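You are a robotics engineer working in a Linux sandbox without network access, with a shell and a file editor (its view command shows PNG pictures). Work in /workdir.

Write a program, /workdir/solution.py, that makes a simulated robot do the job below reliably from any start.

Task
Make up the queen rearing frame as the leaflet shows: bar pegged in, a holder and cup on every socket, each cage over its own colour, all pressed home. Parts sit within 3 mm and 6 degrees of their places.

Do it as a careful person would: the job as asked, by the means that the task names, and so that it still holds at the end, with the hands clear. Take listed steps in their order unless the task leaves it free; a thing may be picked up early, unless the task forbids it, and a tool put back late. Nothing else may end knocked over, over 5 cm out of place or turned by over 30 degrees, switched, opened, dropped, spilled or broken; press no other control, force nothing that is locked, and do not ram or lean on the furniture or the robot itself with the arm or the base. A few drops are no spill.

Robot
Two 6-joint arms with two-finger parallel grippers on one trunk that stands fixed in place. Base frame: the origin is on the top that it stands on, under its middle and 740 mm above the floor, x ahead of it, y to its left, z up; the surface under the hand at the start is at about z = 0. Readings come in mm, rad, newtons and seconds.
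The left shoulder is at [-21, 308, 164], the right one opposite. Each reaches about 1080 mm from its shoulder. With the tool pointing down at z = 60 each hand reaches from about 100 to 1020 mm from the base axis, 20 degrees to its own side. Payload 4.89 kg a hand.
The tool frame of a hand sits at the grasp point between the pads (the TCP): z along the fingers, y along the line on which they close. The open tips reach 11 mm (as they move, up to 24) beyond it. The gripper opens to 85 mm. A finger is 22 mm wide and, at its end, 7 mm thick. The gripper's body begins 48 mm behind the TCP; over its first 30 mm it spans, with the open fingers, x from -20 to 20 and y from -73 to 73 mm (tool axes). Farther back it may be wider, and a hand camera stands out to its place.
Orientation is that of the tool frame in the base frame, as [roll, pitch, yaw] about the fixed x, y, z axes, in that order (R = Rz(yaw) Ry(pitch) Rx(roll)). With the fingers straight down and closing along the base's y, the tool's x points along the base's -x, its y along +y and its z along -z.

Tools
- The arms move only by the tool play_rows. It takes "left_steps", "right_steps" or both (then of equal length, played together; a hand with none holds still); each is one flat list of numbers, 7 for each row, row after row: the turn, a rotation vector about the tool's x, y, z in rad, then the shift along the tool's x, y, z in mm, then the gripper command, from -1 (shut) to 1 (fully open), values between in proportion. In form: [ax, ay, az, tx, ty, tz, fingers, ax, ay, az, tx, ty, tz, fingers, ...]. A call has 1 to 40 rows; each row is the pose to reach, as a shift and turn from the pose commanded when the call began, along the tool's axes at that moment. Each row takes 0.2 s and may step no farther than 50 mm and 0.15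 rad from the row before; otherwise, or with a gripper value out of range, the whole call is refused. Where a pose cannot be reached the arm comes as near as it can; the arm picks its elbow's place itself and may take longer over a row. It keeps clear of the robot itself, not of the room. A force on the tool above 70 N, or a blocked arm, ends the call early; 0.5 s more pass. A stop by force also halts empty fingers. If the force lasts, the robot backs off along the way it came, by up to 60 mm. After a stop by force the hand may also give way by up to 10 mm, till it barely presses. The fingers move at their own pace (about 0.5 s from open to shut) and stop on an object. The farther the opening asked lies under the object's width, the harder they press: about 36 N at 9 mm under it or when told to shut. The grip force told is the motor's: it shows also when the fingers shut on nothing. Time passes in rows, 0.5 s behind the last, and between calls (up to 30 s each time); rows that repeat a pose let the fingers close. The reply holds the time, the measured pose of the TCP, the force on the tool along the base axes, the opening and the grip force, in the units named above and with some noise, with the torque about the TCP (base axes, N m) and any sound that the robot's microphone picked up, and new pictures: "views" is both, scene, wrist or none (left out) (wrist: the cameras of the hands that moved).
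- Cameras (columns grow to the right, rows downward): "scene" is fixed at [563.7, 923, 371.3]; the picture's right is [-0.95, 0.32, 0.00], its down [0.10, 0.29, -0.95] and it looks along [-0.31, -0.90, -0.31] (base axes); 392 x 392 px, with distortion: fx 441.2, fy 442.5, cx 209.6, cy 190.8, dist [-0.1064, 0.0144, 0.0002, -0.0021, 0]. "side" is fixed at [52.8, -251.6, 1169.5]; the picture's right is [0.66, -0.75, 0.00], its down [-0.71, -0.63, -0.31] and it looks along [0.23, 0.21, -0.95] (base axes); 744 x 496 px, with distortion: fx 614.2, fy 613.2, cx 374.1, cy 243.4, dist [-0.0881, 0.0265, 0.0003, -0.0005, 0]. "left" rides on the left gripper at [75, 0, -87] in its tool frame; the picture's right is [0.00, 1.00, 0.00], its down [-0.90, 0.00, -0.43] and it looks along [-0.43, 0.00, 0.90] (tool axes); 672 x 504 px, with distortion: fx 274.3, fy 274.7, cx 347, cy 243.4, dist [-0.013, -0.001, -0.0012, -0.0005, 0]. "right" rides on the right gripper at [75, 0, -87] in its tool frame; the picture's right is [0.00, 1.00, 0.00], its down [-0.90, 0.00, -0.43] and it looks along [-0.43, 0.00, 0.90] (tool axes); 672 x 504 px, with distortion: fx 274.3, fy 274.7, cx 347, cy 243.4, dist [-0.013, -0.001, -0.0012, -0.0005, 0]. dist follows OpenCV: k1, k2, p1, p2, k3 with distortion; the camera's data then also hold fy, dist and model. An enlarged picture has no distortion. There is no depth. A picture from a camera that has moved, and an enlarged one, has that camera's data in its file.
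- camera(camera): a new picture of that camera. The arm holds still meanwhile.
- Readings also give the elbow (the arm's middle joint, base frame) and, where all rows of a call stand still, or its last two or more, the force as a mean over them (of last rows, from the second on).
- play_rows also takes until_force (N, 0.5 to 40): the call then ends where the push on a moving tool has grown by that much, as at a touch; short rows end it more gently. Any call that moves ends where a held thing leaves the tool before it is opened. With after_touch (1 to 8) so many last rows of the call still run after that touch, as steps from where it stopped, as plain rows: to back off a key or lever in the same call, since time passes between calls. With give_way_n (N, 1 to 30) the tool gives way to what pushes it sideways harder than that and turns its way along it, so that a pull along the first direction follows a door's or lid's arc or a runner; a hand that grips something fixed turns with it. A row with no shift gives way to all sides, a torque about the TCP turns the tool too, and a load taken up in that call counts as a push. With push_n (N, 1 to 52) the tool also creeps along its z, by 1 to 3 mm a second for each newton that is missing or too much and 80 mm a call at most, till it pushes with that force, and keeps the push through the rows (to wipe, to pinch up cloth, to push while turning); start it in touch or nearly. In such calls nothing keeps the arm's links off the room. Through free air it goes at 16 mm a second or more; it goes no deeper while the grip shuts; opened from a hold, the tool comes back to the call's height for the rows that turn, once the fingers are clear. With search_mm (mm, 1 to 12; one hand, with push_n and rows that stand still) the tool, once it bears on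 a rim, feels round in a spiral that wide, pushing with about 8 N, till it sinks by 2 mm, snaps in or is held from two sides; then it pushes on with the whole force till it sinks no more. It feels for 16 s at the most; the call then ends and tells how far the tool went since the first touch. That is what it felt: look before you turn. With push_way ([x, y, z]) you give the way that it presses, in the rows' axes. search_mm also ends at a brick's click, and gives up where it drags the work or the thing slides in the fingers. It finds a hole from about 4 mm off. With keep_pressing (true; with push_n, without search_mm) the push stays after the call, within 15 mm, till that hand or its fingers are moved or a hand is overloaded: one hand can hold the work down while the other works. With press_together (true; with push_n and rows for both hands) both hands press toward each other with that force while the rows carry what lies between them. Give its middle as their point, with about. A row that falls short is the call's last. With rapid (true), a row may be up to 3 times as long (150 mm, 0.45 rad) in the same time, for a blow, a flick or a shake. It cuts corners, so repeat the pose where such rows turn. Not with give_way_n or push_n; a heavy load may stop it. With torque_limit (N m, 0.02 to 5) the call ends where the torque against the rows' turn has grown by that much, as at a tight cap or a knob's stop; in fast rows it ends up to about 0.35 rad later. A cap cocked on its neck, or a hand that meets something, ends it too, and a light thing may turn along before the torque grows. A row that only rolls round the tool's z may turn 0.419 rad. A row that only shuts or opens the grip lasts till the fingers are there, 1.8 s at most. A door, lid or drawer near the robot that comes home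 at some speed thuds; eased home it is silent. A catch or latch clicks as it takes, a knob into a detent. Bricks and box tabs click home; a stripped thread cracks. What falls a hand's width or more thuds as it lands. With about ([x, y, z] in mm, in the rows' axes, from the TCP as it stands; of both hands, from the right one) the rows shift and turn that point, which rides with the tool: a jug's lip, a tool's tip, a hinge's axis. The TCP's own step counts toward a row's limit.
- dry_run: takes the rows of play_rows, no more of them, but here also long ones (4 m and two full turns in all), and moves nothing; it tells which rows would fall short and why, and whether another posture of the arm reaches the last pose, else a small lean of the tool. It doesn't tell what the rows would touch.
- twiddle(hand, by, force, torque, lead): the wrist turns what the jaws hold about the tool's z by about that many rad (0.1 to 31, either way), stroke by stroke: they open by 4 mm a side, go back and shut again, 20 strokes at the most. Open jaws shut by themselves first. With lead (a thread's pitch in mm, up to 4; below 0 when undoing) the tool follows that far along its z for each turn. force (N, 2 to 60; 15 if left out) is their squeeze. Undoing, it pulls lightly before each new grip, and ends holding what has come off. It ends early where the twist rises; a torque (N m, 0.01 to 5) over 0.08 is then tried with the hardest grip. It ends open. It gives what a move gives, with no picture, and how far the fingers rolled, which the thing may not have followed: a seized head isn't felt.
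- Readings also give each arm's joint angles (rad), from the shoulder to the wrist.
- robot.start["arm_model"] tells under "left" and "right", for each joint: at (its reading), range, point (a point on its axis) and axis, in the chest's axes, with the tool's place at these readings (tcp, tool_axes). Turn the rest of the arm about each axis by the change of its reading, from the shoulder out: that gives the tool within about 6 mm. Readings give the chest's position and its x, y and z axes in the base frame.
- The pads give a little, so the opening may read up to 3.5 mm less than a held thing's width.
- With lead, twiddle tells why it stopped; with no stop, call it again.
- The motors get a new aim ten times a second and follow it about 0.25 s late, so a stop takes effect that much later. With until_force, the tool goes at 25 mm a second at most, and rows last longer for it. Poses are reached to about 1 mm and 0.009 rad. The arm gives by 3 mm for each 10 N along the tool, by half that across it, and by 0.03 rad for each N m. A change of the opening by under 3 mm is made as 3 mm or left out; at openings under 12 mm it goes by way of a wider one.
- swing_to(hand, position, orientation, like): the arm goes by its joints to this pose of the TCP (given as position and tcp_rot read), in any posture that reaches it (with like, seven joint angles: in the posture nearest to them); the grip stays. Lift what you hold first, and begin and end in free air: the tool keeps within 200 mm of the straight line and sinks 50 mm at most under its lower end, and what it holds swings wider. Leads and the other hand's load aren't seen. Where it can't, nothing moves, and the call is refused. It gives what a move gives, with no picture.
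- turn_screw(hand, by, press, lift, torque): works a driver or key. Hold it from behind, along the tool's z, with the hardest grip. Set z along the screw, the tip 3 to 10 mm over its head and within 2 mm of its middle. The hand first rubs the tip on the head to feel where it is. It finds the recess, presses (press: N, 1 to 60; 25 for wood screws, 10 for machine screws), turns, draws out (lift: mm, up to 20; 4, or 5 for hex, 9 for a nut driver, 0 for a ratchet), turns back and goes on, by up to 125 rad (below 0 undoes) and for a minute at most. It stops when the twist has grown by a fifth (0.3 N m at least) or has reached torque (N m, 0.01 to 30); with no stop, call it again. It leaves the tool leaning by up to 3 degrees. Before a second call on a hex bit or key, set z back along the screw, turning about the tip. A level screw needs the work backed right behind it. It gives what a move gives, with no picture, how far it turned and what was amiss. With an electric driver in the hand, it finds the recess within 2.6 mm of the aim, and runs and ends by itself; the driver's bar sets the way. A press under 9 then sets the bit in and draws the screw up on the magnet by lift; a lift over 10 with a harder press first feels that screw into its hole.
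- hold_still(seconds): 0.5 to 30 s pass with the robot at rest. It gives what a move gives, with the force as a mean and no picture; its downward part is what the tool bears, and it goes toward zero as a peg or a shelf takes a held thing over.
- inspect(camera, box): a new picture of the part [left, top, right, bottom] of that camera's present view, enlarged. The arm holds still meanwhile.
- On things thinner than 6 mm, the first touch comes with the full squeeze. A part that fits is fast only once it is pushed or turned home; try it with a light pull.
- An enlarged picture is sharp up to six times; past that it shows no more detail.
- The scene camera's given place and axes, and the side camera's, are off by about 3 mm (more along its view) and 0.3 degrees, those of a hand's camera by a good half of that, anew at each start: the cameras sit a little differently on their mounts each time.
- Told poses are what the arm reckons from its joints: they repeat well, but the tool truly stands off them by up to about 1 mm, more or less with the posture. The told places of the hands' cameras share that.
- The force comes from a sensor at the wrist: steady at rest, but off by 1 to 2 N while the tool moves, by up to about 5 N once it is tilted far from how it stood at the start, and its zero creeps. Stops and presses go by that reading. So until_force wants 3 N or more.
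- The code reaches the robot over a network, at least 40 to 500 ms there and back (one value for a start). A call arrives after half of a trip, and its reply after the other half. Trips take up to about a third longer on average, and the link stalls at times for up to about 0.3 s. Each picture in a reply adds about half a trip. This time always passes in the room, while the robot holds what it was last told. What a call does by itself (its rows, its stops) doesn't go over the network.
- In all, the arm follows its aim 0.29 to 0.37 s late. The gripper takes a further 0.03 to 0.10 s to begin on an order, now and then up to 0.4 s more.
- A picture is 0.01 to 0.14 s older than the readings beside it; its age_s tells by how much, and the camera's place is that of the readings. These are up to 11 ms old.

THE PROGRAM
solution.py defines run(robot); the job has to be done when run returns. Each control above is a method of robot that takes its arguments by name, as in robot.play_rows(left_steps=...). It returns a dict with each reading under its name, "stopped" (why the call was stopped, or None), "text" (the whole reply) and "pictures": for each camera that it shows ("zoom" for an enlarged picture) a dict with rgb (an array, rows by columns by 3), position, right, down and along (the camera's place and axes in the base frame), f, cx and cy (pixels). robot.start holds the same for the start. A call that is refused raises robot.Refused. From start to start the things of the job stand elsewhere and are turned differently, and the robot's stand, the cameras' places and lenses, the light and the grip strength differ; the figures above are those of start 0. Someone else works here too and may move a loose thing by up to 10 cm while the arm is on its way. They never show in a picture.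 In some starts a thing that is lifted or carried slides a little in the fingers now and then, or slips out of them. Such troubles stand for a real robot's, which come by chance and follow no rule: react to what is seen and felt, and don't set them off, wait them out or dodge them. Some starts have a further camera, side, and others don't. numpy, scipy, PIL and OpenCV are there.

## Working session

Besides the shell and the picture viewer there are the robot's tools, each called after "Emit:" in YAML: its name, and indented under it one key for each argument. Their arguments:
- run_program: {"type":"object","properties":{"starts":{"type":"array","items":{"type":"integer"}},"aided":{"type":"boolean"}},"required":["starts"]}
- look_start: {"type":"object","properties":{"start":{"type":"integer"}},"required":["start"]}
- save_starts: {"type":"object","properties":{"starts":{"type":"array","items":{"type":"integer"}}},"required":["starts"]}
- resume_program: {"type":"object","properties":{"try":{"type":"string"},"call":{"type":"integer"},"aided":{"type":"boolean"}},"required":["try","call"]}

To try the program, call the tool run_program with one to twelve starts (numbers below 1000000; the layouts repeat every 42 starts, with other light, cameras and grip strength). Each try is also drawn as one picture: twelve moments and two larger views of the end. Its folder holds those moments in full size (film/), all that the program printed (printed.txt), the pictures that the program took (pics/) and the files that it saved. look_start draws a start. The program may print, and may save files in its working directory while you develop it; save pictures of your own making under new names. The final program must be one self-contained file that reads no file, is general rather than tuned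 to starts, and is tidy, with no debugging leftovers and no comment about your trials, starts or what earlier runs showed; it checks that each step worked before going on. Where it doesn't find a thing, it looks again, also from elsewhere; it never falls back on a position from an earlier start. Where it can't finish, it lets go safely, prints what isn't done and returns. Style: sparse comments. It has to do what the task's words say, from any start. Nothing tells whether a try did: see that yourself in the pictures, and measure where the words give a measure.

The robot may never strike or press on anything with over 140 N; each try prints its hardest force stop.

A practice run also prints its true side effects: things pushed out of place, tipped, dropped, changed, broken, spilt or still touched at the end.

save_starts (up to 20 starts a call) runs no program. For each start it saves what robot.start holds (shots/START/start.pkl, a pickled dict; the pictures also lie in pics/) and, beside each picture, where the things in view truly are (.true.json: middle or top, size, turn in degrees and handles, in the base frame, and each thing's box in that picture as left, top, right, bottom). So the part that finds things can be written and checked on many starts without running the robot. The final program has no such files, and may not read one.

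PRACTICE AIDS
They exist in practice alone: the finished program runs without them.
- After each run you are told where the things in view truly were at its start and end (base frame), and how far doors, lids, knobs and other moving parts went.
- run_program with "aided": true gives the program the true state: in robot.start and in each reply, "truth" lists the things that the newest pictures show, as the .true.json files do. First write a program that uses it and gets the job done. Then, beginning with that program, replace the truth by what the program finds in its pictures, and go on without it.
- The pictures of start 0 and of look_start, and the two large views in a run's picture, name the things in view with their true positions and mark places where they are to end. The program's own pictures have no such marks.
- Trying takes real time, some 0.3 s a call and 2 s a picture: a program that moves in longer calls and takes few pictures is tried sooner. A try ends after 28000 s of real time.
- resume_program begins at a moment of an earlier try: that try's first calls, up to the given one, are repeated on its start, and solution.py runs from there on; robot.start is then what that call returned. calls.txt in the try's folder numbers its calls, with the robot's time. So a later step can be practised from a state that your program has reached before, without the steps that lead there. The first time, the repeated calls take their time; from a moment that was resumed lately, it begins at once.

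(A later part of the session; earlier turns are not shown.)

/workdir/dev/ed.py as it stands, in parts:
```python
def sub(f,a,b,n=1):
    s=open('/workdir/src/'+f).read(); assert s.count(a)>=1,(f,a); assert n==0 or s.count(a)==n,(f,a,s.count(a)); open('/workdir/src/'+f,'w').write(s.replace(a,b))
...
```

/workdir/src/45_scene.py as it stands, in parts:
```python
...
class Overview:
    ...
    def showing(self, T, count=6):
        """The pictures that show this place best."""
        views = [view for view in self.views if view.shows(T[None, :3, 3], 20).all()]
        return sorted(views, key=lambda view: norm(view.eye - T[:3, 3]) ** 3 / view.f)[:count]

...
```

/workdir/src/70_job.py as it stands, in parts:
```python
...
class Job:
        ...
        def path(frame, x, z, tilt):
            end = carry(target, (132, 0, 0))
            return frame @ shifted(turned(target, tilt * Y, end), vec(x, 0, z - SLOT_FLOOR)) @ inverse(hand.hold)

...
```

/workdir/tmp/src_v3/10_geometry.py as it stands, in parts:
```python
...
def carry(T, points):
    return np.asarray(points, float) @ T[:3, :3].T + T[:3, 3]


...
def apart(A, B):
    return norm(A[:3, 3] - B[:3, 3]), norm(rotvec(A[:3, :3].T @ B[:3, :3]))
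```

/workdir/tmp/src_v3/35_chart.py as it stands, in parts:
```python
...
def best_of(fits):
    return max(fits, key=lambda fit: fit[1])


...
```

```bash
cd /workdir; cat src/60_sight.py
```

```text
SURVEY = (470, 60, 0), (330, 90, -0.45), (400, 310, -0.45), (470, 310, 0), (470, 560, 0), (400, 560, -0.45)
# How the frame may have been pushed: along its length, and across at either end.
SHOVES = vec((0, 1, 1), (0, 1, 0), (0, 0, 1), (1, 0, 0), (0.7, 0.7, 0.7), (-0.7, 0.7, 0.7))


class Sight:
    """Looks at the table with the hands' cameras, and keeps the scene up to date."""

    def __init__(self, scene, hands):
        self.scene, self.hands, self.surveys, self.blanks = scene, hands, 0, []

    def look(self, point, slant, span, azimuth=None, distance=185.0, hands=None):
        """A picture of the point from free air, by whichever hand gets there; None if neither does."""
        hands = hands or sorted(self.hands, key=lambda hand: norm(point[:2] - hand.foot) + 120 * hand.parked)
        for hand in (hand for hand in hands for _ in range(2) if not hand.held):
            hand.set_fingers(85)
            T = hand.viewpoint(point, slant, azimuth, distance)
            if T is not None:
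                try:
                    hand.other.park()
                    hand.travel(T)
                    return hand.view(point, span)
                except Setback as trouble:
                    log("   look failed", trouble)
        log("   no look at", point)
        return None

    def sweep(self):
        """Pictures of the whole table, from other places each time, with the hand that took each."""
        shift, yaw = vec(*((0, 0, 0), (-40, -70, -30), (-90, 50, 0))[self.surveys % 3]), (0, -1.4, 1.4)[self.surveys % 3]
        self.surveys += 1
        for hand in self.hands:
            hand.other.park()
            for x, y, lean in SURVEY:
                try:
                    place = (vec(x, y, 310) + shift) * (1, hand.side, 1)
                    hand.travel(pose(place, turn(yaw * hand.side * Z) @ turn(-lean * Y) @ DOWN), 85)
                except Setback as trouble:
                    log("   survey pose failed", x, y, trouble)
                    continue
                height, width = hand.lens["rgb"].shape[:2]
                yield hand, hand.view()
                yield hand, hand.view(box=(0.22 * width, 0, 0.82 * width, 0.6 * height))

    def survey(self):
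        """Finds the bench, the frame and every loose part."""
        scene, taken = self.scene, list(self.sweep())
        views, first, self.blanks = [view for _, view in taken], scene.frame is None, []
        if scene.bench is None:
            scene.find_bench(views[::2])
        if scene.bench is None:
            raise Setback("the mats are not to be seen")
        overview = Overview(scene, views)
        T, share = overview.find_frame()
        log("survey: frame", T[:3, 3], share)
        if share < SURE:
            raise Setback("the frame is not to be seen")
        scene.move_frame(T)
        if first:
            try:
                for hand in sorted(self.hands, key=lambda hand: hand.parked):
                    self.calibrate(hand)
            except Setback:
                scene.frame = None
                raise
            for hand, view in taken:
                view.remount(hand.mount)
        else:
            self.check_frame()
        for mat, T in scene.mats.items():
            scene.fit_mat(mat, [T], views)
        self.take_stock(overview)

    def calibrate(self, hand):
        """Finds the camera's true place on the hand, and the frame's, from pictures of the posts."""
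        scene = self.scene
        F = scene.frame if scene.frame[1, 0] * hand.side > 0 else scene.frame @ FLIP
        looks = (-1, 0, 1.57), (-1, 0.6, np.pi), (1, 0.6, 0.5), (1, 0, -1.57), (1, 0.6, -1.2), (1, 0.6, np.pi)
        views = [self.look(carry(F, (end * HOLE_X, 0, 60)), slant, 120, bearing(F[:3, 0]) + azimuth, hands=[hand])
                 for end, slant, azimuth in looks]
        views = [view for view in views if view]
        (F, mount), share = best_of(calibrate(FRAME, F, views, pose(by)) for by in (0 * X, 3 * X, -3 * X, 3 * Y, -3 * Y))
        log("calibrate", hand.name, len(views), F[:3, 3], mount[:3, 3], share)
        if share < 0.5 or len(views) < 4:
            raise Setback(f"the {hand.name} camera's pictures of the frame do not agree")
        hand.mount = mount
        for view in views:
            view.remount(mount)
        F = max(F, F @ FLIP, key=lambda T: edge_share(SLOT_EDGES, T, views))
        log("   slots", edge_share(SLOT_EDGES, F, views), edge_share(SLOT_EDGES, F @ FLIP, views))
        scene.move_frame(pose(F[:3, 3] * (1, 1, 0), turn(bearing(F[:3, 0]) * Z)))

    def fit_frame(self, views, kinds, spread):
        """The frame's pose as these pictures show it. It is first sought within about spread of where it was."""
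        shape, frame = self.scene.assembly(*kinds), self.scene.frame
        slack = lambda size: slack_of([size * X, size * Y, 0.5 * Z], [size / 150 * Z])
        starts = [0 * X] + [spread * way for way in (X, -X, Y, -Y)] * (spread > 2)
        T, share = best_of(fit_edges(shape, frame @ pose(by), views, slack(spread), max(spread, 1.5), frame) for by in starts)
        for size in (2.5, 5, 8, 12, 4):
            if share < 0.6:
                starts = [T @ pose((x, (a + b) / 2, 0), turn((a - b) / 2 / HOLE_X * Z)) for x, a, b in size * np.vstack([SHOVES, -SHOVES])]
                found = best_of(fit_edges(shape, start, views, slack(3), 2.0) for start in starts)
                log("      frame wide", size, round(share, 2), found[0][:3, 3] - frame[:3, 3], found[1])
                T, share = found if found[1] > share + 0.05 else (T, share)
        log("    frame", T[:3, 3] - frame[:3, 3], round(wrap(bearing(T[:3, 0]) - bearing(frame[:3, 0])) * 57.3, 2), round(share, 2))
        if share < 0.5:
            raise FrameLost("the frame is not where it was")
        self.scene.move_frame(shifted(T, -T[2, 3] * Z))
        return T

    def check_frame(self):
        ends = carry(self.scene.frame, [(-HOLE_X, 0, 60), (HOLE_X, 0, 60)])
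        views = [self.look(end, 0.3, 160) for end in ends]
        self.fit_frame([view for view in views if view], ["frame"], 4.0)

    def take_stock(self, overview):
        """Makes out the things in the overview that are not known yet."""
        scene = self.scene
        if not any(part.kind == "bar" for part in scene.parts):
            T, share = overview.find_bar()
            log("bar", T[:3, 3], T[:3, 2], share)
            if share > SURE:
                scene.parts.append(bar := Part("bar", T))
                views = [view for slant in (0, 0.6) if (view := self.look(bar.middle, slant, 320, bearing(T[:3, 1]), 260))]
                bar.T = fit_bar(T, views or overview.showing(T))[0]
                log("bar", bar.T[:3, 3], bar.T[:3, 2])
        scene.patches = [patch for patch in overview.patches() if not any(patch.is_like(blank) for blank in self.blanks)]
        while scene.patches:
            hand = min(self.hands, key=lambda hand: hand.parked)
            self.make_out(min(scene.patches, key=lambda patch: norm(patch.middle - hand.T[:3, 3]) - 2 * hand.side * patch.middle[1]))
        keep(scene)

    def make_out(self, patch):
        scene = self.scene
        views = [self.look(patch.middle, slant, 140) for slant in (0, 0.6)]
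        scene.patches.remove(patch)
        closeup = Closeup(scene, [view for view in views if view], patch.middle)
        within = 12 + 0.3 * norm(patch.points - patch.middle, axis=1).max()
        kinds, least = TINTS[patch.tint]
        fits = [(kind, *closeup.make_out(kind, patch.tint, patch.middle, within)) for kind in kinds if closeup.views]
        log("  patch", patch.tint, patch.middle[:2].round(), len(patch.points), [(f[0], round(float(f[2]), 2), round(float(f[3]), 2)) for f in fits])
        fits = [(share * np.sqrt(area), kind, T) for kind, T, share, cover, area in fits if share > SURE and cover > 0.3]
        if fits:
            _, kind, T = max(fits, key=lambda fit: fit[0])
            part = Part(kind, T, patch.tint if kind == "cage" else None)
            log("     ->", part, part.middle, T[:3, 2])
            scene.parts.append(part)
            balls = placed(T, part.balls())
            rest = patch.points[norm(patch.points[:, None, :2] - balls[:, :2], axis=2).min(1) > RADIUS[kind] + 6]
            if len(rest) * Overview.CELL ** 2 > least:
                scene.patches.append(Patch(patch.tint, rest))
        else:
            self.blanks.append(patch)

    def rescan(self, point):
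        """Takes stock anew round a point."""
        view = self.look(point * (1, 1, 0), 0, 340, distance=290)
        if view:
            for part in self.scene.loose():
                if view.shows(part.middle[None], 40)[0] and fit_part(part.kind, part.T, [view], shift=(1, 1, 0.5), angle=0.03)[1] < SURE:
                    log("   gone", part, part.middle)
                    self.scene.forget(part)
            self.take_stock(Overview(self.scene, [view, min(self.hands, key=lambda hand: hand.parked).view()]))

    def follow(self, hand, part, least):
        """Corrects a loose part's pose from the hand that hovers over it. Gives how far it has moved."""
        kind, before = part.kind, part.T
        views = [hand.view(part.middle, LENGTH.get(kind, 220) + 35)]
        slack = slack_of([2 * X, 2 * Y, 0.3 * Z], [0.08 * Z, 0.01 * X, 0.01 * Y])
        T, share = fit_edges(part.shape, before, views, slack, 1.5)
        if share < 0.65:
            starts = [shifted(before, way * heading(a)) for way in (2.5, 6) for a in np.arange(8) * np.pi / 4]
            T, share = best_of([(T, share + 0.01)] + [fit_edges(part.shape, S, views, slack, 2.0) for S in starts])
        log("    follow", carry(T, (0, 0, 10)) - carry(before, (0, 0, 10)), round(apart(T, before)[1] * 57.3, 1), round(share, 2))
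        if share < least:
            raise PartLost(part)
        part.T = T
        return norm(ends(kind, T) - ends(kind, before), axis=1).max()

    def in_hand(self, hand, view):
        """Corrects the held part's pose in the fingers. Gives how far it has slid."""
        part, T, across = hand.held, hand.T @ hand.hold, hand.T[:3, 1]
        view, down = view.behind(self.scene.assembly(), self.scene.frame), -upward(hand.T)
        pivot = carry(inverse(hand.hold), (0, 0, tip_reach(hand.width) - 6))
        tight = slack_of([down, 0.5 * np.cross(across, down), 0.3 * across], [0.03 * across])
        S, share = fit_edges(part.shape, T, [view], tight, 1.5, pivot=pivot)
        log("    in hand", carry(inverse(hand.T), carry(S, pivot)) - carry(hand.hold, pivot), round(rotvec(S @ inverse(T)) @ across * 57.3, 1), share)
        if share < 0.62:
            showing = lambda P: len(view.edges(part.shape, P)[0]) + 1
            angles = np.arange(-2, 3) * 0.15 if share < CERTAIN else (0, 0.15, -0.15)
            starts = [turned(shifted(T, drop * down), angle * across, carry(T, pivot)) for drop in (0, 3, 6, 10) for angle in angles]
            fits = [fit_edges(part.shape, P, [view], tight * vec(4, 1, 1, 4)[:, None], 2.0, pivot=pivot) for P in starts]
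            S, share = best_of([(S, share + 0.1)] + [(P, found * min(showing(P) / showing(T), 1)) for P, found in fits])
            log("       wide", carry(inverse(hand.T), carry(S, pivot)) - carry(hand.hold, pivot), round(rotvec(S @ inverse(T)) @ across * 57.3, 1), share)
        if share < CERTAIN:
            raise Setback(f"the {part} has moved in the fingers")
        hand.hold = inverse(hand.T) @ S
        return norm(ends(part.kind, S) - ends(part.kind, T), axis=1).max()

    def frame_past(self, hand, view, kinds, spread, wide):
        """The frame's pose as it shows past the held part; a wide picture is added if asked for or needed."""
        views = [view] + ([hand.view()] if wide else [])
        try:
            return self.fit_frame([view.behind(hand.held.shape, hand.T @ hand.hold) for view in views], kinds, spread)
        except FrameLost:
            if wide:
                raise
            return self.frame_past(hand, view, kinds, spread, True)

    def stands(self, seat, view, frame):
        """How far the seat's part stands short of home in this picture, or None if it is not seen there."""
        home, out = frame @ seat.T, frame[:3, :3] @ seat.out
        aside = axes_along(out, X + 0.3 * Y).T[:2]
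        slack = slack_of([3 * out, *0.7 * aside], 0.03 * aside)
        views = [view.behind(self.scene.assembly(without=seat), frame)]
        T, share = best_of(fit_edges(SHAPES[seat.kind], shifted(home, d * out), views, slack, 1.5) for d in (0, 2.5, 5, 8))
        off, tilt = T[:3, 3] - home[:3, 3], between(T[:3, 2], home[:3, 2])
        log("    stands", off, round(tilt * 57.3, 1), round(share, 2))
        return off @ out if share > CERTAIN and norm(off - off @ out * out) < 2.5 and tilt < 0.12 else None
```

```bash
cd /workdir; cat src/70_job.py
```

```text
SQUEEZE = {"bar": 12, "peg": 12, "holder": 12, "cup": 4, "cage": 4}
LIMIT_IN_FINGERS = {"bar": 6, "holder": 24, "cup": 7, "cage": 7}
TRIES = 9


class Job:
    """Fills the seats in the leaflet's order, and looks again whenever a step goes wrong."""

    def __init__(self, robot):
        self.scene = Scene()
        self.hands = left, right = [Hand(robot, name, self.scene) for name in ("left", "right")]
        left.other, right.other = right, left
        self.sight = Sight(self.scene, self.hands)

    def work(self):
        self.survey()
        for _ in range(3):
            while seat := self.next_seat():
                seat.tries += 1
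                log("SEAT", seat.name, seat.tries)
                try:
                    self.serve(seat)
                except Setback as trouble:
                    print(f"{seat.name}: {trouble}; looking again")
                    log("SETBACK", trouble)
                    self.recover(trouble)
            if self.inspect():
                return

    def next_seat(self):
        for seat in self.scene.seats:
            if not seat.part and seat.tries < TRIES and (seat.needs is None or seat.needs.part):
                return seat
        return None

    def survey(self):
        for left in range(3, -1, -1):
            try:
                return self.sight.survey()
            except Setback as trouble:
                log("SURVEY SETBACK", trouble)
                if not left:
                    raise

    def serve(self, seat):
        """Puts a part in the seat, or else moves one to where it can be taken for that."""
        wanted = lambda: [part for part in self.scene.loose() if (part.kind, part.colour) == (seat.kind, seat.colour)]
        if seat.doubtful and self.adopt(seat):
            return
        if not wanted():
            seat.tries += 1
            self.survey()
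        parts = sorted(wanted(), key=lambda part: norm(part.middle - self.scene.frame[:3, 3]))
        if not parts:
            raise Setback("no such part is to be seen")
        part, hand, grasp, resting = self.choose(parts, seat)
        if hand is None:
            for hand in self.hands:
                hand.barred.clear()
            raise PartLost(parts[seat.tries % len(parts)], "lies where the fingers cannot take it")
        self.pick(hand, grasp, part, max(0.55 - 0.04 * seat.tries, SURE))
        if resting is None:
            self.fit(hand, seat)
        else:
            log("   staging to", resting[:3, 3], resting[:3, 2])
            self.set_down(hand, resting)

    def adopt(self, seat):
        """After a mishap at a seat, finds out whether the part has got into it all the same, and if so presses it home."""
        part = Part(seat.kind, self.scene.frame @ seat.T, seat.colour)
        if seat.kind != "peg" and self.standing(seat) is None:
            seat.doubtful = False
            self.sight.rescan(part.middle)
            return False
        self.scene.parts.append(part)
        self.scene.fill(seat, part)
        self.settle(min(self.hands, key=lambda hand: hand.parked), seat, False)
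        return True

    def choose(self, parts, seat):
        """The part, hand and grasp to go on with, and where to lay the part down if it cannot go straight to the seat."""
        least, best = np.inf, (None,) * 4
        for part in parts:
            if least > 6:
                cost, hand, grasp = Planner(self.scene, part).direct(self.hands, seat)
                log("    direct", cost)
                if cost + 4 * part.troubles < least:
                    least, best = cost + 4 * part.troubles, (part, hand, grasp, None)
        for part in parts:
            if least > 13:
                cost, *plan = Planner(self.scene, part).staging(self.hands, seat)
                log("    staging", cost)
                if cost + 2 < least:
                    least, best = cost + 2, (part, *plan)
        return best

    def pick(self, hand, grasp, part, least_share):
        log("   pick", part, part.middle, part.T[:3, 2], hand.name, "tool", grasp.T[:3, 2], "hold", grasp.hold[:3, 2], grasp.hold[:3, 3], "open", grasp.opening - grasp.width, "short", grasp.short)
        part.troubles += 1
        on_part = inverse(part.T) @ grasp.T
        hand.other.park()
        hand.travel(shifted(grasp.T, 60 * grasp.up), grasp.opening)
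        for height, play in (14, 8), (0, 3):
            moved = self.sight.follow(hand, part, least_share - 0.08 * (height == 0))
            grasp.T = part.T @ on_part
            if moved > play or Planner(self.scene, part, 0.7).finger_cost(grasp.T, grasp.width, grasp.opening)[0] == np.inf:
                raise Setback(f"the {part} lies a little differently")
            hand.approach(shifted(grasp.T, height * grasp.up), 8 if height else 2)
        miss = carry(inverse(hand.T), grasp.T[:3, 3]) * (1, 0, 1)
        hand.rest(max(grasp.width - SQUEEZE[part.kind], 0))
        hand.rest()
        log("    grip", miss, hand.width, hand.force)
        if abs(hand.width - grasp.width + 0.3) > 2:
            hand.rest(grasp.opening)
            raise PartLost(part)
        hand.held, hand.hold, hand.grasp = part, shifted(grasp.hold, miss), grasp
        if hand.line(shifted(hand.T, 70 * grasp.up), 20):
            raise Setback(f"the {part} does not come up")

    def let_go(self, hand, up):
        part, hand.held = hand.held, None
        part.T = hand.T @ hand.hold
        hand.rest(hand.grasp.width + 2 * LEEWAY)
        hand.line(shifted(hand.T, 55 * up), 12)
        return part

    def set_down(self, hand, T, up=None):
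        """Lays the held part down with the tool at T, and finds how it has come to lie."""
        up = upward(T) if up is None else up
        hand.travel(shifted(T, 50 * up))
        hand.line(shifted(T, 10 * up), 8, until_force=5)
        zero = hand.rest()
        hand.push(-up, (hand.T - T)[:3, 3] @ up + 1.5, 2.0, zero, 2.0)
        part = self.let_go(hand, up)
        self.scene.forget(part)
        self.sight.rescan(part.middle)

    def fit(self, hand, seat):
        """Brings the held part to its seat, puts it in and presses it home."""
        target = self.aim(hand, seat)
        hand.snapped, seat.doubtful = False, True
        {"bar": self.lower_bar, "peg": self.slide_peg}.get(seat.kind, self.plug_in)(hand, seat, target)
        self.scene.fill(seat, self.let_go(hand, upward(hand.T)))
        self.settle(hand, seat, hand.snapped)

    def settle(self, hand, seat, snapped):
        """Gets a part that stands in its seat fully home; if that fails, the seat counts as open again."""
        try:
            self.tap_peg(hand, seat) if seat.kind == "peg" else self.press(hand, seat, snapped)
        except Setback as trouble:
            seat.doubtful = not isinstance(trouble, PartLost)
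            self.scene.forget(seat.part)
            raise

    def aim(self, hand, seat):
        """Hovers high over the seat and checks the hold. Gives the pose on the frame that the part is to take."""
        scene, part = self.scene, hand.held
        for _ in range(3):
            _, T = Planner(scene, part, 0.7).seating(hand, hand.hold, hand.grasp, seat)
            if T is None:
                break
            target, frame = inverse(scene.frame) @ T @ hand.hold, scene.frame
            aside = -50 * np.sign(frame[0, 1]) * frame[:3, 1] * (seat.kind == "bar")
            hand.travel(shifted(self.tool_for(hand, frame, target, seat, seat.depth + 5), 45 * Z + aside))
            view = hand.view(carry(hand.T @ hand.hold, (0, 0, LENGTH.get(part.kind, 0) / 2)), LENGTH.get(part.kind, 300) + 35)
            slid = self.sight.in_hand(hand, view)
            self.sight.frame_past(hand, view, ["frame", "bar"], 3.0, True)
            if slid < 1.5 and apart(frame, scene.frame)[0] < 4:
                return target
        raise Setback(f"the {part} sits badly in the fingers")

    def tool_for(self, hand, frame, target, seat, short):
        return frame @ shifted(target, (short - hand.grasp.short) * seat.out) @ inverse(hand.hold)

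    def sight_in(self, hand, seat, check_hold=True):
        """Looks at the held part and its seat together. Gives the frame's pose as this hand sees it."""
        span = {"bar": 330, "peg": 120, "cage": 130}.get(seat.kind, 90)
        view = hand.view(carry(hand.T @ hand.hold, (0, 0, LENGTH.get(seat.kind, 0) / 4)), span)
        if check_hold:
            self.sight.in_hand(hand, view)
        if seat.kind == "bar":
            return self.scene.frame
        kinds = ["frame", "bar"] if seat.kind == "peg" else ["bar", "holder", "cup"]
        return self.sight.frame_past(hand, view, kinds, 1.0, seat.kind == "peg")

    def lower_bar(self, hand, seat, target):
        """The bar is as long as its gap, so one end goes in first and is set against its wall before the other follows."""
        def path(frame, x, z, tilt):
            end = carry(target, (132, 0, 0))
            return frame @ shifted(turned(target, tilt * Y, end), vec(x, 0, z - SLOT_FLOOR)) @ inverse(hand.hold)

        hand.line(path(self.scene.frame, -2.5, POST_TOP + 30, 0.05), 15)
        hand.approach(path(self.scene.frame, -2.5, POST_TOP + 5, 0.05), 8)
        frame = self.sight_in(hand, seat)
        hand.approach(path(frame, -2.5, POST_TOP + 3, 0.05))
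        zero = hand.rest()
        try:
            for x, tilt in ((-2.5, 0.05), (1.5, 0.05), (1.5, 0), (0.9, 0)):
                if hand.line(path(frame, x, 72, tilt), 1.5, until_force=9):
                    raise Setback("the bar catches on a post")
                log("      bar", hand.rest() - zero, hand.T[:3, 3] - path(frame, x, 72, tilt)[:3, 3])
            home = path(frame, 0.9, SLOT_FLOOR, 0)
            place, _ = hand.push(-Z, hand.T[2, 3] - home[2, 3] + 1, LIMIT_IN_FINGERS["bar"], zero, 4.0)
            if place[2] - home[2, 3] > 5:
                raise Setback("the bar sticks in the slots")
        except Setback:
            hand.line(shifted(hand.T, 45 * Z), 8)
            raise

    def slide_peg(self, hand, seat, target):
        """The frame slides at a light push, so the peg goes in by short steps and its way is judged from pictures."""
        frame, outside = self.scene.frame, seat.depth + 4
        out = lambda: frame[:3, :3] @ seat.out
        place = lambda short: self.tool_for(hand, frame, target, seat, short)
        left = lambda: (hand.T - place(0))[:3, 3] @ out()
        hand.approach(place(outside), 8)
        for lift in (0, -1.5, 1.5, -3, 3):
            frame = self.sight_in(hand, seat)
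            hand.approach(shifted(place(outside), lift * Z), 3)
            zero = hand.rest()
            try:
                for _ in range(4):
                    hand.push(-out(), left() + 1.2, 2.2, zero, 3.5)
                    frame = self.sight_in(hand, seat, False)
                    log("    peg short", left(), lift)
                    if not 1.0 < left() < seat.depth - 8:
                        break
                    hand.approach(shifted(place(left()), (hand.T - place(0))[2, 3] * Z), 3)
            except Setback as trouble:
                print(f"{seat.name}: {trouble}")
            if left() < 5:
                return
            hand.line(shifted(hand.T, (outside - left()) * out()), 4, until_force=15)
        raise Setback("the peg does not go through its holes")

    def tap_peg(self, hand, seat):
        """Pushes a peg home with the shut fingertips, which also tells how far in it is."""
        scene, short = self.scene, self.standing(seat)
        out, tips = scene.frame[:3, :3] @ seat.out, finger_balls(0)[finger_balls(0)[:, 2] > tip_reach(0) - 12]
        head = lambda: carry(seat.part.T, (0, 0, LENGTH["peg"]))
        gap = lambda T: ((placed(T, tips)[:, :3] - head()) @ out).min()
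        hand, T = self.poise(hand, seat, head() + (18 + (30 if short is None else short)) * out - 5 * Z, bearing(out))
        hand.approach(T, 8)
        zero = hand.rest()
        try:
            for limit in (2.2, 2.8, 4):
                place, load = hand.push(-out, gap(hand.T) + 3, limit, zero, 2.5)
                self.sight.fit_frame([hand.view(head(), 170), hand.view()], ["frame"], 1.5)
                short = gap(pose(place, T[:3, :3]))
                log("    TAP", short, load, hand.T[:3, 0] @ out)
                if short < 1.3:
                    break
        finally:
            hand.line(shifted(hand.T, 6 * out), 6)
            hand.line(shifted(hand.T, 40 * Z), 12)
        if short < -2 and load < 1.5:
            raise PartLost(seat.part, "is not in its place")
        if short > 2:
            raise Setback("the peg is not home")

    def plug_in(self, hand, seat, target):
        """Sets a holder, cup or cage on its mate, and tries a little to the sides if it stands on the rim."""
        frame, short = self.scene.frame, hand.grasp.short
        hand.approach(self.tool_for(hand, frame, target, seat, seat.depth + 5), 8)
        for ahead, aside in (0, 0), (1.6, 0), (-1.6, 0), (0, 1.6), (0, -1.6):
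            frame = self.sight_in(hand, seat)
            sideways = hand.T[:3, 1] * (1, 1, 0)
            home = shifted(self.tool_for(hand, frame, target, seat, 0), aside * sideways + ahead * np.cross(sideways, Z))
            hand.approach(shifted(home, (seat.depth + 2.5) * Z))
            zero = hand.rest()
            if seat.depth > 10 and not hand.line(shifted(home, 6 * Z), 2.5, until_force=5):
                hand.rest()
            place, load = hand.push(-Z, hand.T[2, 3] - home[2, 3] - short + 0.5, LIMIT_IN_FINGERS[seat.kind], zero)
            log("    plug", place - home[:3, 3], load)
            if hand.snapped or place[2] - home[2, 3] < 4.5:
                return
            hand.line(shifted(home, (seat.depth + 5) * Z), 5)
        raise Setback(f"the {hand.held} does not go in")

    def poise(self, hand, seat, point, yaw=None):
        """Brings shut fingertips over a point of the frame, this hand's if it can. Gives the hand and its pose at the point."""
        for hand in hand, hand.other:
            T = Planner(self.scene, seat.part).pressing(hand, point, yaw)
            if T is not None:
                hand.other.park()
                hand.travel(shifted(T, 40 * Z), 0)
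                return hand, T
        raise Setback("there is no room to press")

    def press(self, hand, seat, snapped):
        """Presses a part home with the shut fingertips, which also tells its height."""
        scene, part = self.scene, seat.part
        top = carry(seat.T, (0, 0, LENGTH.get(part.kind, SOCKET_TOP)))
        hand, T = self.poise(hand, seat, carry(scene.frame, top))
        view = hand.view(part.middle, 330 if part.kind == "bar" else LENGTH[part.kind] + 90)
        frame = self.sight.fit_frame([view], ["frame"] if part.kind == "bar" else ["bar"], 2.1 if part.kind == "bar" else 1.0)
        if self.sight.stands(seat, view, frame) is None:
            if self.standing(seat) is None:
                raise PartLost(part, "is not in its place")
            hand, T = self.poise(hand, seat, carry(scene.frame, top))
        T = pose(carry(frame, top) + tip_reach(0) * Z, T[:3, :3])
        hand.approach(shifted(T, 9 * Z), 8)
        zero = hand.rest()
        for limit in (12,) if part.kind == "bar" else (48, 58):
            hand.snapped = snapped
            place, load = hand.push(-Z, hand.T[2, 3] - T[2, 3] + 3, limit, zero, 4.0)
            height, snapped = place[2] - T[2, 3], hand.snapped
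            log("    PRESS", part.kind, round(height, 1), round(load, 1), "snap" * snapped)
            if snapped or load < 5 or part.kind == "cup" and height < 1.5:
                break
        hand.line(shifted(T, 40 * Z), 12)
        if load < 5 or height > 2.2:
            raise Setback(f"the {part} is not home")

    def standing(self, seat):
        """Looks at a seat, from two sides if need be. Gives how far a part in it stands short of home, or None."""
        across, middle = bearing(self.scene.frame[:3, 1]), carry(self.scene.frame @ seat.T, (0, 0, LENGTH.get(seat.kind, 22) / 2))
        looks = ((0.0, None), (0.6, across)) if seat.kind == "peg" else ((0.8, across), (0.5, across + np.pi))
        for slant, azimuth in looks:
            view = self.sight.look(middle, slant, LENGTH.get(seat.kind, 220) + 80, azimuth)
            if view:
                frame = self.sight.fit_frame([view], ["frame"] if seat.kind in ("bar", "peg") else ["frame", "bar"], 2.1)
                short = self.sight.stands(seat, view, frame)
                if short is not None:
                    return short
        return None

    def inspect(self):
        """Goes over the finished frame and presses home what is not. Tells whether all was in place."""
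        good = True
        for seat in reversed(self.scene.seats):
            if seat.part and seat.kind in ("peg", "cage"):
                try:
                    if seat.kind == "peg" or (short := self.standing(seat)) is None or short > 2:
                        self.settle(min(self.hands, key=lambda hand: hand.parked), seat, False)
                except Setback as trouble:
                    print(f"{seat.name}: {trouble}; looking again")
                    self.recover(trouble)
                    good = False
        return good

    def recover(self, trouble):
        """Gets the hands clear and empty, and brings the scene up to date."""
        for _ in range(3):
            try:
                for hand in self.hands:
                    self.clear(hand)
                if isinstance(trouble, PartLost):
                    self.scene.forget(trouble.part)
                    self.sight.rescan(trouble.part.middle)
                elif isinstance(trouble, FrameLost):
                    self.survey()
                return
            except Setback as more:
                log("RECOVERY SETBACK", more)
                trouble = more if isinstance(more, FrameLost) else trouble

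    def clear(self, hand):
        part, where = hand.held, hand.T[:3, 3]
        if part and hand.width < hand.grasp.width - 2.5:
            hand.held = None
            self.scene.forget(part)
        if hand.travel_room(hand.q, self.scene.obstacles(without=[hand.held]), hand.other.q) < 15 and hand.T[2, 3] < 200:
            if hand.line(shifted(hand.T, 55 * Z), 10, until_force=5 if hand.held else 15) and hand.held:
                self.scene.forget(self.let_go(hand, Z))
        if hand.held:
            self.set_down(hand, hand.grasp.T, hand.grasp.up)
        elif part:
            self.sight.rescan(where)

    def leave(self):
        """Lays down what is still held, parks the arms and tells what is not done."""
        for step in (self.clear, Hand.park, Hand.park):
            for hand in self.hands:
                try:
                    step(hand)
                except Setback as trouble:
                    print(trouble)
        missing = [seat.name for seat in self.scene.seats if not seat.part]
        print("Not done: " + ", ".join(missing) if missing else "The frame is made up.")


def run(robot):
    job = Job(robot)
    try:
        job.work()
    except Setback as trouble:
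        print(f"Giving up: {trouble}")
    job.leave()
```

```bash
cd /workdir; cat src/50_hand.py; cat tmp/t35.py
```

```text
STIFFNESS = 2.4  # N for each mm that the arm is aimed into something


class Setback(Exception):
    """A step did not work; the job looks again and goes on from what it finds."""


class FrameLost(Setback):
    pass


class PartLost(Setback):
    def __init__(self, part, why="is not where it was"):
        super().__init__(f"the {part} {why}")
        self.part = part


class Hand:
    """One arm: its readings, its moves and its camera."""

    def __init__(self, robot, name, scene):
        self.robot, self.name, self.scene, self.other = robot, name, scene, None
        self.limb = Limb(robot.start["arm_model"][name], vec(*robot.start["chest position"]))
        self.side = self.limb.mirror[1, 1]
        self.read(robot.start)
        self.opening = round(self.width)
        self.lens = robot.camera(camera=name)["pictures"][name]
        self.camera = inverse(self.T) @ View(self.lens).told
        self.mount = np.eye(4)
        self.held = self.hold = self.grasp = None
        self.snapped, self.barred = False, []
        self.foot = carry(self.limb.mirror, self.limb.shoulder)[:2]
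        scene.feet.append(self.foot)
        self.home = self.limb.joints(pose((340, 640 * self.side, 330), DOWN))

    def call(self, control, **arguments):
        try:
            reply = getattr(self.robot, control)(**arguments)
        except self.robot.Refused as refusal:
            raise Setback(f"refused: {refusal}") from None
        self.snapped |= "snap" in str(reply.get("heard"))
        return reply

    def read(self, reply):
        get = lambda key: reply[f"{self.name}_{key}"]
        self.T = pose(get("position"), Rotation.from_euler("xyz", get("tcp_rot")).as_matrix())
        self.q = np.array(get("joint angles"))[JOINTS]
        self.width = get("width")
        self.force = vec(*reply.get(f"{self.name}_mean force", get("force")))

    def play(self, poses, opening=None, **options):
        """Goes through the poses. Tells why the robot stopped early, if it did."""
        self.opening = self.opening if opening is None else opening
        while poses:
            n = next((i for i, T in enumerate(poses) if i == 40 or apart(self.T, T)[1] > 2.9), len(poses))
            back, fingers = inverse(self.T), np.clip(self.opening / 42.5 - 1, -1, 1)
            steps = [float(v) for T in poses[:n] for v in (*rotvec(back @ T), *(back @ T)[:3, 3], fingers)]
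            reply = self.call("play_rows", **{f"{self.name}_steps": steps}, **options)
            self.read(reply)
            self.other.read(reply)
            if self.held and self.width < self.grasp.width - 2.5:
                raise Setback(f"the {self.held} is not in the fingers")
            if reply["stopped"]:
                log("      stopped:", reply["stopped"][:70], self.T[:3, 3], self.force)
                return reply["stopped"]
            if n < len(poses) and apart(self.T, poses[n - 1])[0] > 4:
                return "it fell short"
            poses = poses[n:]
        return None

    def steps(self, goal, pace=40.0, start=None):
        start = self.T if start is None else start
        way, angle = apart(start, goal)
        n = int(max(way / pace, angle / min(0.12, pace / 150))) + 1
        return [blend(start, goal, (i + 1) / n) for i in range(n)]

    def line(self, goal, pace=40.0, **options):
        return self.play(self.steps(goal, pace) + [goal], **options)

    def approach(self, goal, pace=5.0):
        """Goes straight to a pose close to other things, and stops at a touch."""
        touched = self.line(goal, pace, until_force=7)
        for _ in range(2):
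            way, angle = apart(self.T, goal)
            if way < (2 if touched else 5) and (way > 0.35 or angle > 0.004):
                self.line(goal, 5)
        if apart(self.T, goal)[0] > 2:
            log("      short", goal[:3, 3], self.T[:3, 3], self.q, self.force)
            self.bar(goal)
            raise Setback(f"the {self.name} hand {'met something' if touched else 'fell short'}")

    def rest(self, opening=None):
        self.play([self.T] * 3, opening)
        return self.force

    def nudge(self, by):
        return self.play([shifted(self.T, by * share) for share in (0.5, 1, 1, 1)])

    def push(self, way, reach, limit, zero, step=3.0):
        """Pushes on till the tool has gone reach, bears limit N or has felt a snap, yielding sideways; then eases off.

        zero is the force in free air. Gives where the tool stood under the load, and that load.
        """
        start, stopped = self.T[:3, 3], False
        for _ in range(30):
            force, place = self.force - zero, self.T[:3, 3]
            left, load = reach - (place - start) @ way, -force @ way
            log("      push", round(left, 1), force, self.width, "SNAP" * self.snapped)
            if stopped or left < 0.3 or load > limit or self.snapped and load > 8:
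                break
            on = min(step, max(1.0, (limit - load) / STIFFNESS + 0.5 + (load < 1) * step), left + 0.3 + 0.3 * max(load, 0))
            stopped = self.nudge(on * way + 0.15 * (force + load * way))
        if norm(force) > 2:
            self.nudge(0.85 * force / STIFFNESS if load > 5 else 0.2 * force)
        return place, load

    def posture(self, T):
        """The joint angles for a tool pose, or None if it is out of reach or like one that the arm has failed to reach."""
        q = self.limb.joints(T)
        return None if q is None or any(np.abs(q - bad).max() < 0.15 for bad in self.barred) else q

    def bar(self, T):
        self.barred += [q for q in [self.limb.joints(T)] if q is not None]

    def arm_room(self, q, T, obstacles, other=None):
        """The room left round the arm and the body of the hand."""
        upper, fore, wrist = self.limb.balls(q)
        hand = placed(T, BODY_BALLS)
        outer = np.vstack([wrist + (0, 0, 0, 9), hand, placed(T, FINGER_ZONE)])
        theirs = self.other.bulk(tuple(self.other.home if other is None else other))
        return min(obstacles.room(hand), obstacles.room(np.vstack([fore, wrist])) - 15, gap(outer, upper) - 16,
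                   gap(hand, fore) - 15, gap(np.vstack([upper, fore, outer]), theirs) - 15)

    @functools.lru_cache(8)
    def bulk(self, q):
        T = self.limb.tool(q)
        return np.vstack(self.limb.balls(q) + [placed(T, BODY_BALLS), placed(T, grid((0,), (-45, 45), (-40, 0), 35))])

    def travel_room(self, q, obstacles, other=None):
        T = self.limb.tool(q)
        tips = placed(T, finger_balls(round(self.opening))[::3])
        if self.held:
            tips = np.vstack([tips, placed(T @ self.hold, self.held.balls())])
        return min(self.arm_room(q, T, obstacles, other) + 8, obstacles.room(tips), tips[:, 2].min() - 25)

    def postures(self, a, b):
        return np.linspace(a, b, 2 + int(np.abs(b - a).max() / 0.03))

    def route(self, goal, extra, clearance):
        """Postures that lead to the posture goal, clear of everything, by way of some usual and some extra stops."""
        obstacles, ends = self.scene.obstacles(without=[self.held]), [self.q, goal]
        stops = [shifted(self.limb.tool(q), rise * Z) for q in ends for rise in (50, 120, 220)]
        stops += [pose((x, y * self.side, 330), turn(yaw * Z) @ DOWN)
                  for x, y in ((450, 0), (450, 300), (400, 550)) for yaw in (-2.2, 0, 2.2)]
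        nodes = ends + [q for q in map(self.posture, stops) if q is not None]
        scatter = np.random.default_rng(0).normal(0, 0.3, (extra, 6))
        nodes += [q for q in scatter + np.resize(ends, (extra, 6))
                  if self.limb.joints(self.limb.tool(q)) is not None and self.travel_room(q, obstacles, self.other.q) > clearance]
        spare = [self.travel_room(q, obstacles, self.other.q) for q in ends]

        def free(a, b):
            for q in self.postures(a, b)[2::3]:
                need = min([clearance] + [s - 2 + 1.4 * clearance * np.abs(q - e).max() for s, e in zip(spare, ends)])
                if self.travel_room(q, obstacles, self.other.q) < need:
                    return False
            return True

        cost = lambda a, b: 0.1 + norm((a - b) * (2, 2, 1.5, 1, 1, 0.7))
        queue, reached = [(0.0, 0.0, [0])], set()
        while queue:
            _, gone, path = heapq.heappop(queue)
            here = nodes[path[-1]]
            if path[-1] in reached or len(path) > 1 and not free(nodes[path[-2]], here):
                continue
            if path[-1] == 1:
                return [nodes[i] for i in path]
            reached.add(path[-1])
            for i, q in enumerate(nodes):
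                if i not in reached:
                    heapq.heappush(queue, (gone + cost(here, q) + cost(q, goal), gone + cost(here, q), path + [i]))
        return None

    def set_fingers(self, opening):
        """Opens or shuts the empty fingers, higher up if they have no room for that here."""
        if opening == self.opening:
            return
        sweep = np.vstack([finger_balls(round(width)) for width in np.linspace(self.opening, opening, 6)])
        for _ in range(3):
            if self.scene.obstacles().room(placed(self.T, sweep)) < 9:
                log("      rise")
                self.line(shifted(self.T, 20 * upward(self.T)), 10)
        self.rest(opening)

    def travel(self, goal, opening=None):
        """Takes the tool to a pose in free air, by a planned way."""
        if opening is not None:
            self.set_fingers(opening)
        q = self.limb.joints(goal)
        route = q is not None and (self.route(q, 0, 18) or self.route(q, 60, 14) or self.route(q, 120, 8))
        if not route:
            self.bar(goal)
            raise Setback(f"no free way for the {self.name} arm")
        fine = [self.limb.tool(p) for a, b in zip(route, route[1:]) for p in self.postures(a, b)]
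        poses = [self.T]
        for T, after in zip(fine, fine[1:]):
            way, angle = apart(poses[-1], after)
            if way > 45 or angle > 0.135:
                poses.append(T)
        stopped = self.play(poses[1:] + self.steps(goal, start=poses[-1]) + [goal])
        way, angle = apart(self.T, goal)
        if stopped or way > 5 or angle > 0.03:
            log("      short", goal[:3, 3], q, self.T[:3, 3], self.q, len(route))
            if not stopped:
                self.bar(goal)
            raise Setback(f"the {self.name} arm did not arrive: {stopped or 'it fell short'}")

    @property
    def parked(self):
        return np.abs(self.q - self.home).max() < 0.05

    def park(self):
        if not self.parked:
            self.travel(self.limb.tool(self.home))

    def view(self, point=None, span=0.0, box=None):
        """A picture that shows span mm round the point, or the given part of the camera's field, or all of it."""
        height, width = self.lens["rgb"].shape[:2]
        if point is not None:
            local = carry(inverse(self.T @ self.camera), point)
            half = np.clip(span / 2 * self.lens["f"] / local[2], width / 12, width / 2) * vec(1, height / width)
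            middle = vec(self.lens["cx"], self.lens["cy"]) + self.lens["f"] * local[:2] / local[2]
            middle = np.clip(middle, half, (width, height) - half)
            box = np.r_[middle - half, middle + half].clip(0, (width, height) * 2)
        if box is None:
            picture = self.call("camera", camera=self.name)["pictures"][self.name]
        else:
            picture = self.call("inspect", camera=self.name, box=[float(v) for v in box])["pictures"]["zoom"]
        robot = self.limb.balls(self.q)[:2] + [self.other.bulk(tuple(self.other.q)), rod((0, 0, 20), (-100, 0, 500), 48)]
        robot = np.vstack(robot + [rod((*foot, 0), (*foot, 140), 66) for foot in self.scene.feet])
        return View(picture, self.T, self.mount, [(hand_shape(self.width), self.T)], robot)

    def viewpoint(self, point, slant, azimuth=None, distance=185.0):
        """A tool pose from which the camera has a clear sight of the point, near to the wished slant and azimuth."""
        obstacles, options = self.scene.obstacles(without=[self.held]), []
        for a, less, lean, more in itertools.product(np.arange(-np.pi, np.pi, np.pi / 8), (0, 0.25, 0.5), (-0.2, -0.6, 0.15), (0, 45, 110)):
            off = abs(slant - less)
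            R = turn(a * Z) @ turn(-(off + lean) * Y) @ DOWN
            eye = point - (distance + more) * (np.sin(off) * heading(a) - np.cos(off) * Z)
            T = pose(eye - R @ self.camera[:3, 3], R)
            q = self.posture(T)
            if q is not None:
                wish = 0 if azimuth is None else 6 * abs(wrap(a - azimuth))
                options.append((norm((q - self.q) * (1, 1, 1, 1, 1, 0.6)) + wish + 10 * less + 2 * abs(lean + 0.2) + more / 25, T, q, eye))
        round_it = point + 12 * np.array([X, -X, Y, -Y, Z])
        hidden = lambda shape, P, eye: shape.hides(carry(inverse(P), round_it), carry(inverse(P), eye)).any()
        screens = [(shape, P) for shape, P in self.scene.fixed() if not hidden(shape, P, point + 200 * Z)]
        for _, T, q, eye in sorted(options, key=lambda option: option[0]):
            if not any(hidden(shape, P, eye) for shape, P in screens) and self.travel_room(q, obstacles) > 20:
                return T
        return None
import sys; sys.path.insert(0,'/workdir/dev')
from lib import *
import lib,types
L=[]
lib.log=lambda *a: L.append(a)
for run in sorted(glob.glob('runs/'+sys.argv[1])):
    log_=pickle.load(open(run+'/views.pkl','rb'))
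    ns=[i for i,m in enumerate(log_) if m['held'] and m['by'] in('aim','sight_in') and m['f']>300 and (len(sys.argv)<3 or m['held'][0]==sys.argv[2])]
    hold=None; last=-9; stats={}
    for n in ns:
        v=load_views(run,[n])
        if not v: continue
        v=v[0]; m=v.meta; sc=scene_at(run,v)
        if log_[n-1]['by']=='follow' or hold is None: hold=first=m['held'][1]
        H=types.SimpleNamespace(held=Part(m['held'][0],np.eye(4)),T=v.tool,hold=hold,width=m['w'])
        L.clear()
        try: slid=Sight(sc,[]).in_hand(H,v); err=''
        except Setback as e: slid=-1; err=str(e)
        hold=H.hold
        stats.setdefault(m['held'][0],[]).append(L[-1][-1])
        if abs(slid)>1.3 or err or L[-1][-1]<0.48: print(run[5:],n,m['held'][0],m['by'],round(slid,1),err,*[(l[1].round(1).tolist(),float(l[2]),round(float(l[3]),2)) for l in L])
    print('  ',{k:(round(float(min(v)),2),round(float(np.median(v)),2)) for k,v in stats.items()},flush=True)
```

```bash
cd /workdir; cat dev/ed.py; python3 - <<'E'
import sys; sys.path.insert(0,'dev')
from ed import *
sub('src/60_sight.py','''        if share < 0.62:
            showing''','''        if share < (0.5 if part.kind == "peg" else 0.62):
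            showing''')
E
time python3 tmp/t35.py '031*' peg 2>&1 | tail -50
```

```text
def sub(f,a,b,n=1):
    s=open('/workdir/src/'+f).read(); assert s.count(a)>=1,(f,a); assert n==0 or s.count(a)==n,(f,a,s.count(a)); open('/workdir/src/'+f,'w').write(s.replace(a,b))
def fn(f,name,new,indent='    '):
    """replace def `name` (up to the next def/class at the same or lower indent)"""
    import re
    s=open('/workdir/src/'+f).read(); m=list(re.finditer(r'^%sdef %s\('%(indent,name),s,re.M)); assert len(m)==1,(f,name,len(m)); i=m[0].start()
    e=re.search(r'\n\n+(?=%s(def |@)|\S)'%indent,s[i:]); j=i+e.start()+1 if e else len(s)
    open('/workdir/src/'+f,'w').write(s[:i]+new.strip('\n')+'\n'+s[j:] if new.strip() else s[:i]+s[j:].lstrip('\n'))
031_start10 80 peg aim 2.4  ([0.1, 0.2, 0.6], 1.8, 0.59) ([0.1, 0.2, 0.6], 1.8, 0.69)
031_start10 99 peg sight_in 1.6  ([0.4, -0.0, 1.0], 0.6, 0.55) ([0.4, -0.0, 1.0], 0.6, 0.65)
031_start10 101 peg sight_in 6.3  ([0.0, -0.1, 0.2], -0.3, 0.39) ([-1.0, 0.1, 4.1], -10.8, 0.6)
   {'peg': (0.6, 0.65)}
031_start15 105 peg sight_in 2.8  ([-0.2, -0.0, -0.2], -2.7, 0.74)
   {'peg': (0.64, 0.71)}
031_start16 78 peg aim 4.3  ([0.1, -0.3, 0.4], 0.7, 0.42) ([-0.1, -0.2, 0.0], 4.4, 0.55)
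   {'peg': (0.55, 0.68)}
   {'peg': (0.65, 0.67)}
031_start19 81 peg aim 1.5  ([0.0, -0.0, 0.1], 1.4, 0.78)
031_start19 94 peg aim 3.4  ([-0.2, 0.3, 0.3], -0.1, 0.57) ([-2.1, 0.3, 2.6], -1.6, 0.7)
031_start19 102 peg sight_in 4.0  ([-0.0, 0.1, 0.1], 0.7, 0.57) ([-1.7, 0.4, 2.4], 1.0, 0.67)
   {'peg': (0.63, 0.7)}
031_start22 84 peg sight_in 1.5  ([-0.2, -0.0, -0.9], -0.6, 0.66)
   {'peg': (0.63, 0.68)}
   {'peg': (0.67, 0.73)}
031_start31 95 peg aim 3.0  ([0.3, -0.0, 0.6], -1.7, 0.59) ([0.8, -0.0, 2.6], -3.9, 0.73)
   {'peg': (0.62, 0.69)}
   {'peg': (0.62, 0.68)}
   {'peg': (0.63, 0.64)}Traceback (most recent call last):
  File "<stdin>", line 3, in <module>
  File "/workdir/dev/ed.py", line 2, in sub
    s=open('/workdir/src/'+f).read(); assert s.count(a)>=1,(f,a); assert n==0 or s.count(a)==n,(f,a,s.count(a)); open('/workdir/src/'+f,'w').write(s.replace(a,b))
      ~~~~^^^^^^^^^^^^^^^^^^^
FileNotFoundError: [Errno 2] No such file or directory: '/workdir/src/src/60_sight.py'

real	0m16.407s
user	0m12.968s
sys	0m0.413s
```

```bash
cd /workdir; python3 - <<'E'
import sys; sys.path.insert(0,'dev')
from ed import *
sub('60_sight.py','''            S, share = best_of([(S, share + 0.1)] + [(P, found * min(showing(P) / showing(T), 1)) for P, found in fits])
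''','''            likely = lambda P: abs((carry(P, pivot) - carry(T, pivot)) @ np.cross(across, down)) < 1.2 + 5 * apart(P, T)[1]
            S, share = best_of([(S, share + 0.1)] + [(P, found * min(showing(P) / showing(T), 1)) for P, found in fits if likely(P)])
''')
E
time python3 tmp/t35.py '031*' 2>&1 | tail -70
```

```text
031_start10 80 peg aim 2.4  ([0.1, 0.2, 0.6], 1.8, 0.59) ([0.1, 0.2, 0.6], 1.8, 0.69)
031_start10 99 peg sight_in 1.6  ([0.4, -0.0, 1.0], 0.6, 0.55) ([0.4, -0.0, 1.0], 0.6, 0.65)
031_start10 101 peg sight_in 6.3  ([0.0, -0.1, 0.2], -0.3, 0.39) ([-1.0, 0.1, 4.1], -10.8, 0.6)
031_start10 200 cage aim 1.7  ([0.1, -0.1, -0.2], -0.0, 0.41) ([1.1, -0.1, -1.3], -0.6, 0.66)
   {'peg': (0.6, 0.65), 'holder': (0.67, 0.75), 'cup': (0.55, 0.64), 'cage': (0.63, 0.68)}
031_start15 105 peg sight_in 2.8  ([-0.2, -0.0, -0.2], -2.7, 0.74)
   {'peg': (0.64, 0.71), 'holder': (0.78, 0.81), 'cup': (0.64, 0.68), 'cage': (0.69, 0.77)}
031_start16 78 peg aim 4.3  ([0.1, -0.3, 0.4], 0.7, 0.42) ([-0.1, -0.2, 0.0], 4.4, 0.55)
031_start16 130 holder aim 1.4  ([0.3, 0.0, -1.3], -0.5, 0.83)
031_start16 172 cup aim 1.3  ([-0.4, -0.3, 1.2], 0.2, 0.57) ([-0.4, -0.3, 1.2], 0.2, 0.67)
031_start16 178 cup aim 2.4  ([0.4, -0.1, 0.7], 1.1, 0.42) ([-0.4, -0.2, 2.3], -0.2, 0.64)
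031_start16 210 cage aim 1.7  ([0.8, -0.3, 0.1], 1.3, 0.68)
   {'peg': (0.55, 0.68), 'holder': (0.67, 0.83), 'cup': (0.61, 0.65), 'cage': (0.62, 0.68)}
031_start18 208 cage aim 3.0  ([-0.7, -0.2, -0.1], -2.7, 0.6) ([-0.7, -0.2, -0.1], -2.7, 0.7)
   {'peg': (0.65, 0.67), 'holder': (0.63, 0.71), 'cup': (0.55, 0.61), 'cage': (0.62, 0.66)}
031_start19 81 peg aim 1.5  ([0.0, -0.0, 0.1], 1.4, 0.78)
031_start19 98 peg sight_in 3.9  ([-0.3, 0.3, 0.8], -0.6, 0.61) ([-2.0, 0.3, 3.3], -1.3, 0.74)
031_start19 102 peg sight_in 4.0  ([-0.0, 0.1, 0.1], 0.7, 0.57) ([-1.7, 0.4, 2.4], 1.1, 0.67)
031_start19 177 cup aim 3.2  ([0.2, 0.0, 0.7], 0.0, 0.29) ([-0.2, -0.0, 3.2], -0.1, 0.67)
031_start19 191 cage aim 1.3  ([-0.7, 0.2, -0.9], 0.5, 0.7)
   {'peg': (0.63, 0.7), 'holder': (0.63, 0.71), 'cup': (0.62, 0.67), 'cage': (0.62, 0.73)}
031_start22 84 peg sight_in 1.5  ([-0.2, -0.0, -0.9], -0.6, 0.66)
031_start22 180 cage aim 1.3  ([0.9, 0.1, -0.5], 0.9, 0.48) ([0.9, 0.1, -0.5], 0.9, 0.58)
031_start22 182 cage sight_in 1.4  ([1.0, 0.1, -0.9], -0.1, 0.6) ([1.0, 0.1, -0.9], -0.1, 0.7)
   {'peg': (0.63, 0.68), 'holder': (0.71, 0.77), 'cup': (0.61, 0.64), 'cage': (0.58, 0.72)}
031_start24 194 cage aim -1 the cage has moved in the fingers ([0.1, -0.1, -0.5], -0.2, 0.29) ([0.1, -0.1, -0.5], -0.2, 0.39)
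   {'peg': (0.67, 0.73), 'holder': (0.67, 0.74), 'cup': (0.55, 0.66), 'cage': (0.39, 0.67)}
031_start31 95 peg aim 3.0  ([0.3, -0.0, 0.6], -1.7, 0.59) ([0.8, -0.0, 2.6], -3.9, 0.73)
   {'peg': (0.62, 0.69), 'holder': (0.64, 0.77), 'cup': (0.61, 0.69), 'cage': (0.63, 0.74)}
   {'peg': (0.62, 0.68), 'holder': (0.73, 0.81), 'cup': (0.61, 0.67), 'cage': (0.65, 0.68)}
   {'peg': (0.63, 0.64), 'holder': (0.68, 0.73), 'cup': (0.6, 0.69), 'cage': (0.66, 0.72)}
real	1m22.894s
user	1m19.465s
sys	0m1.265s
```

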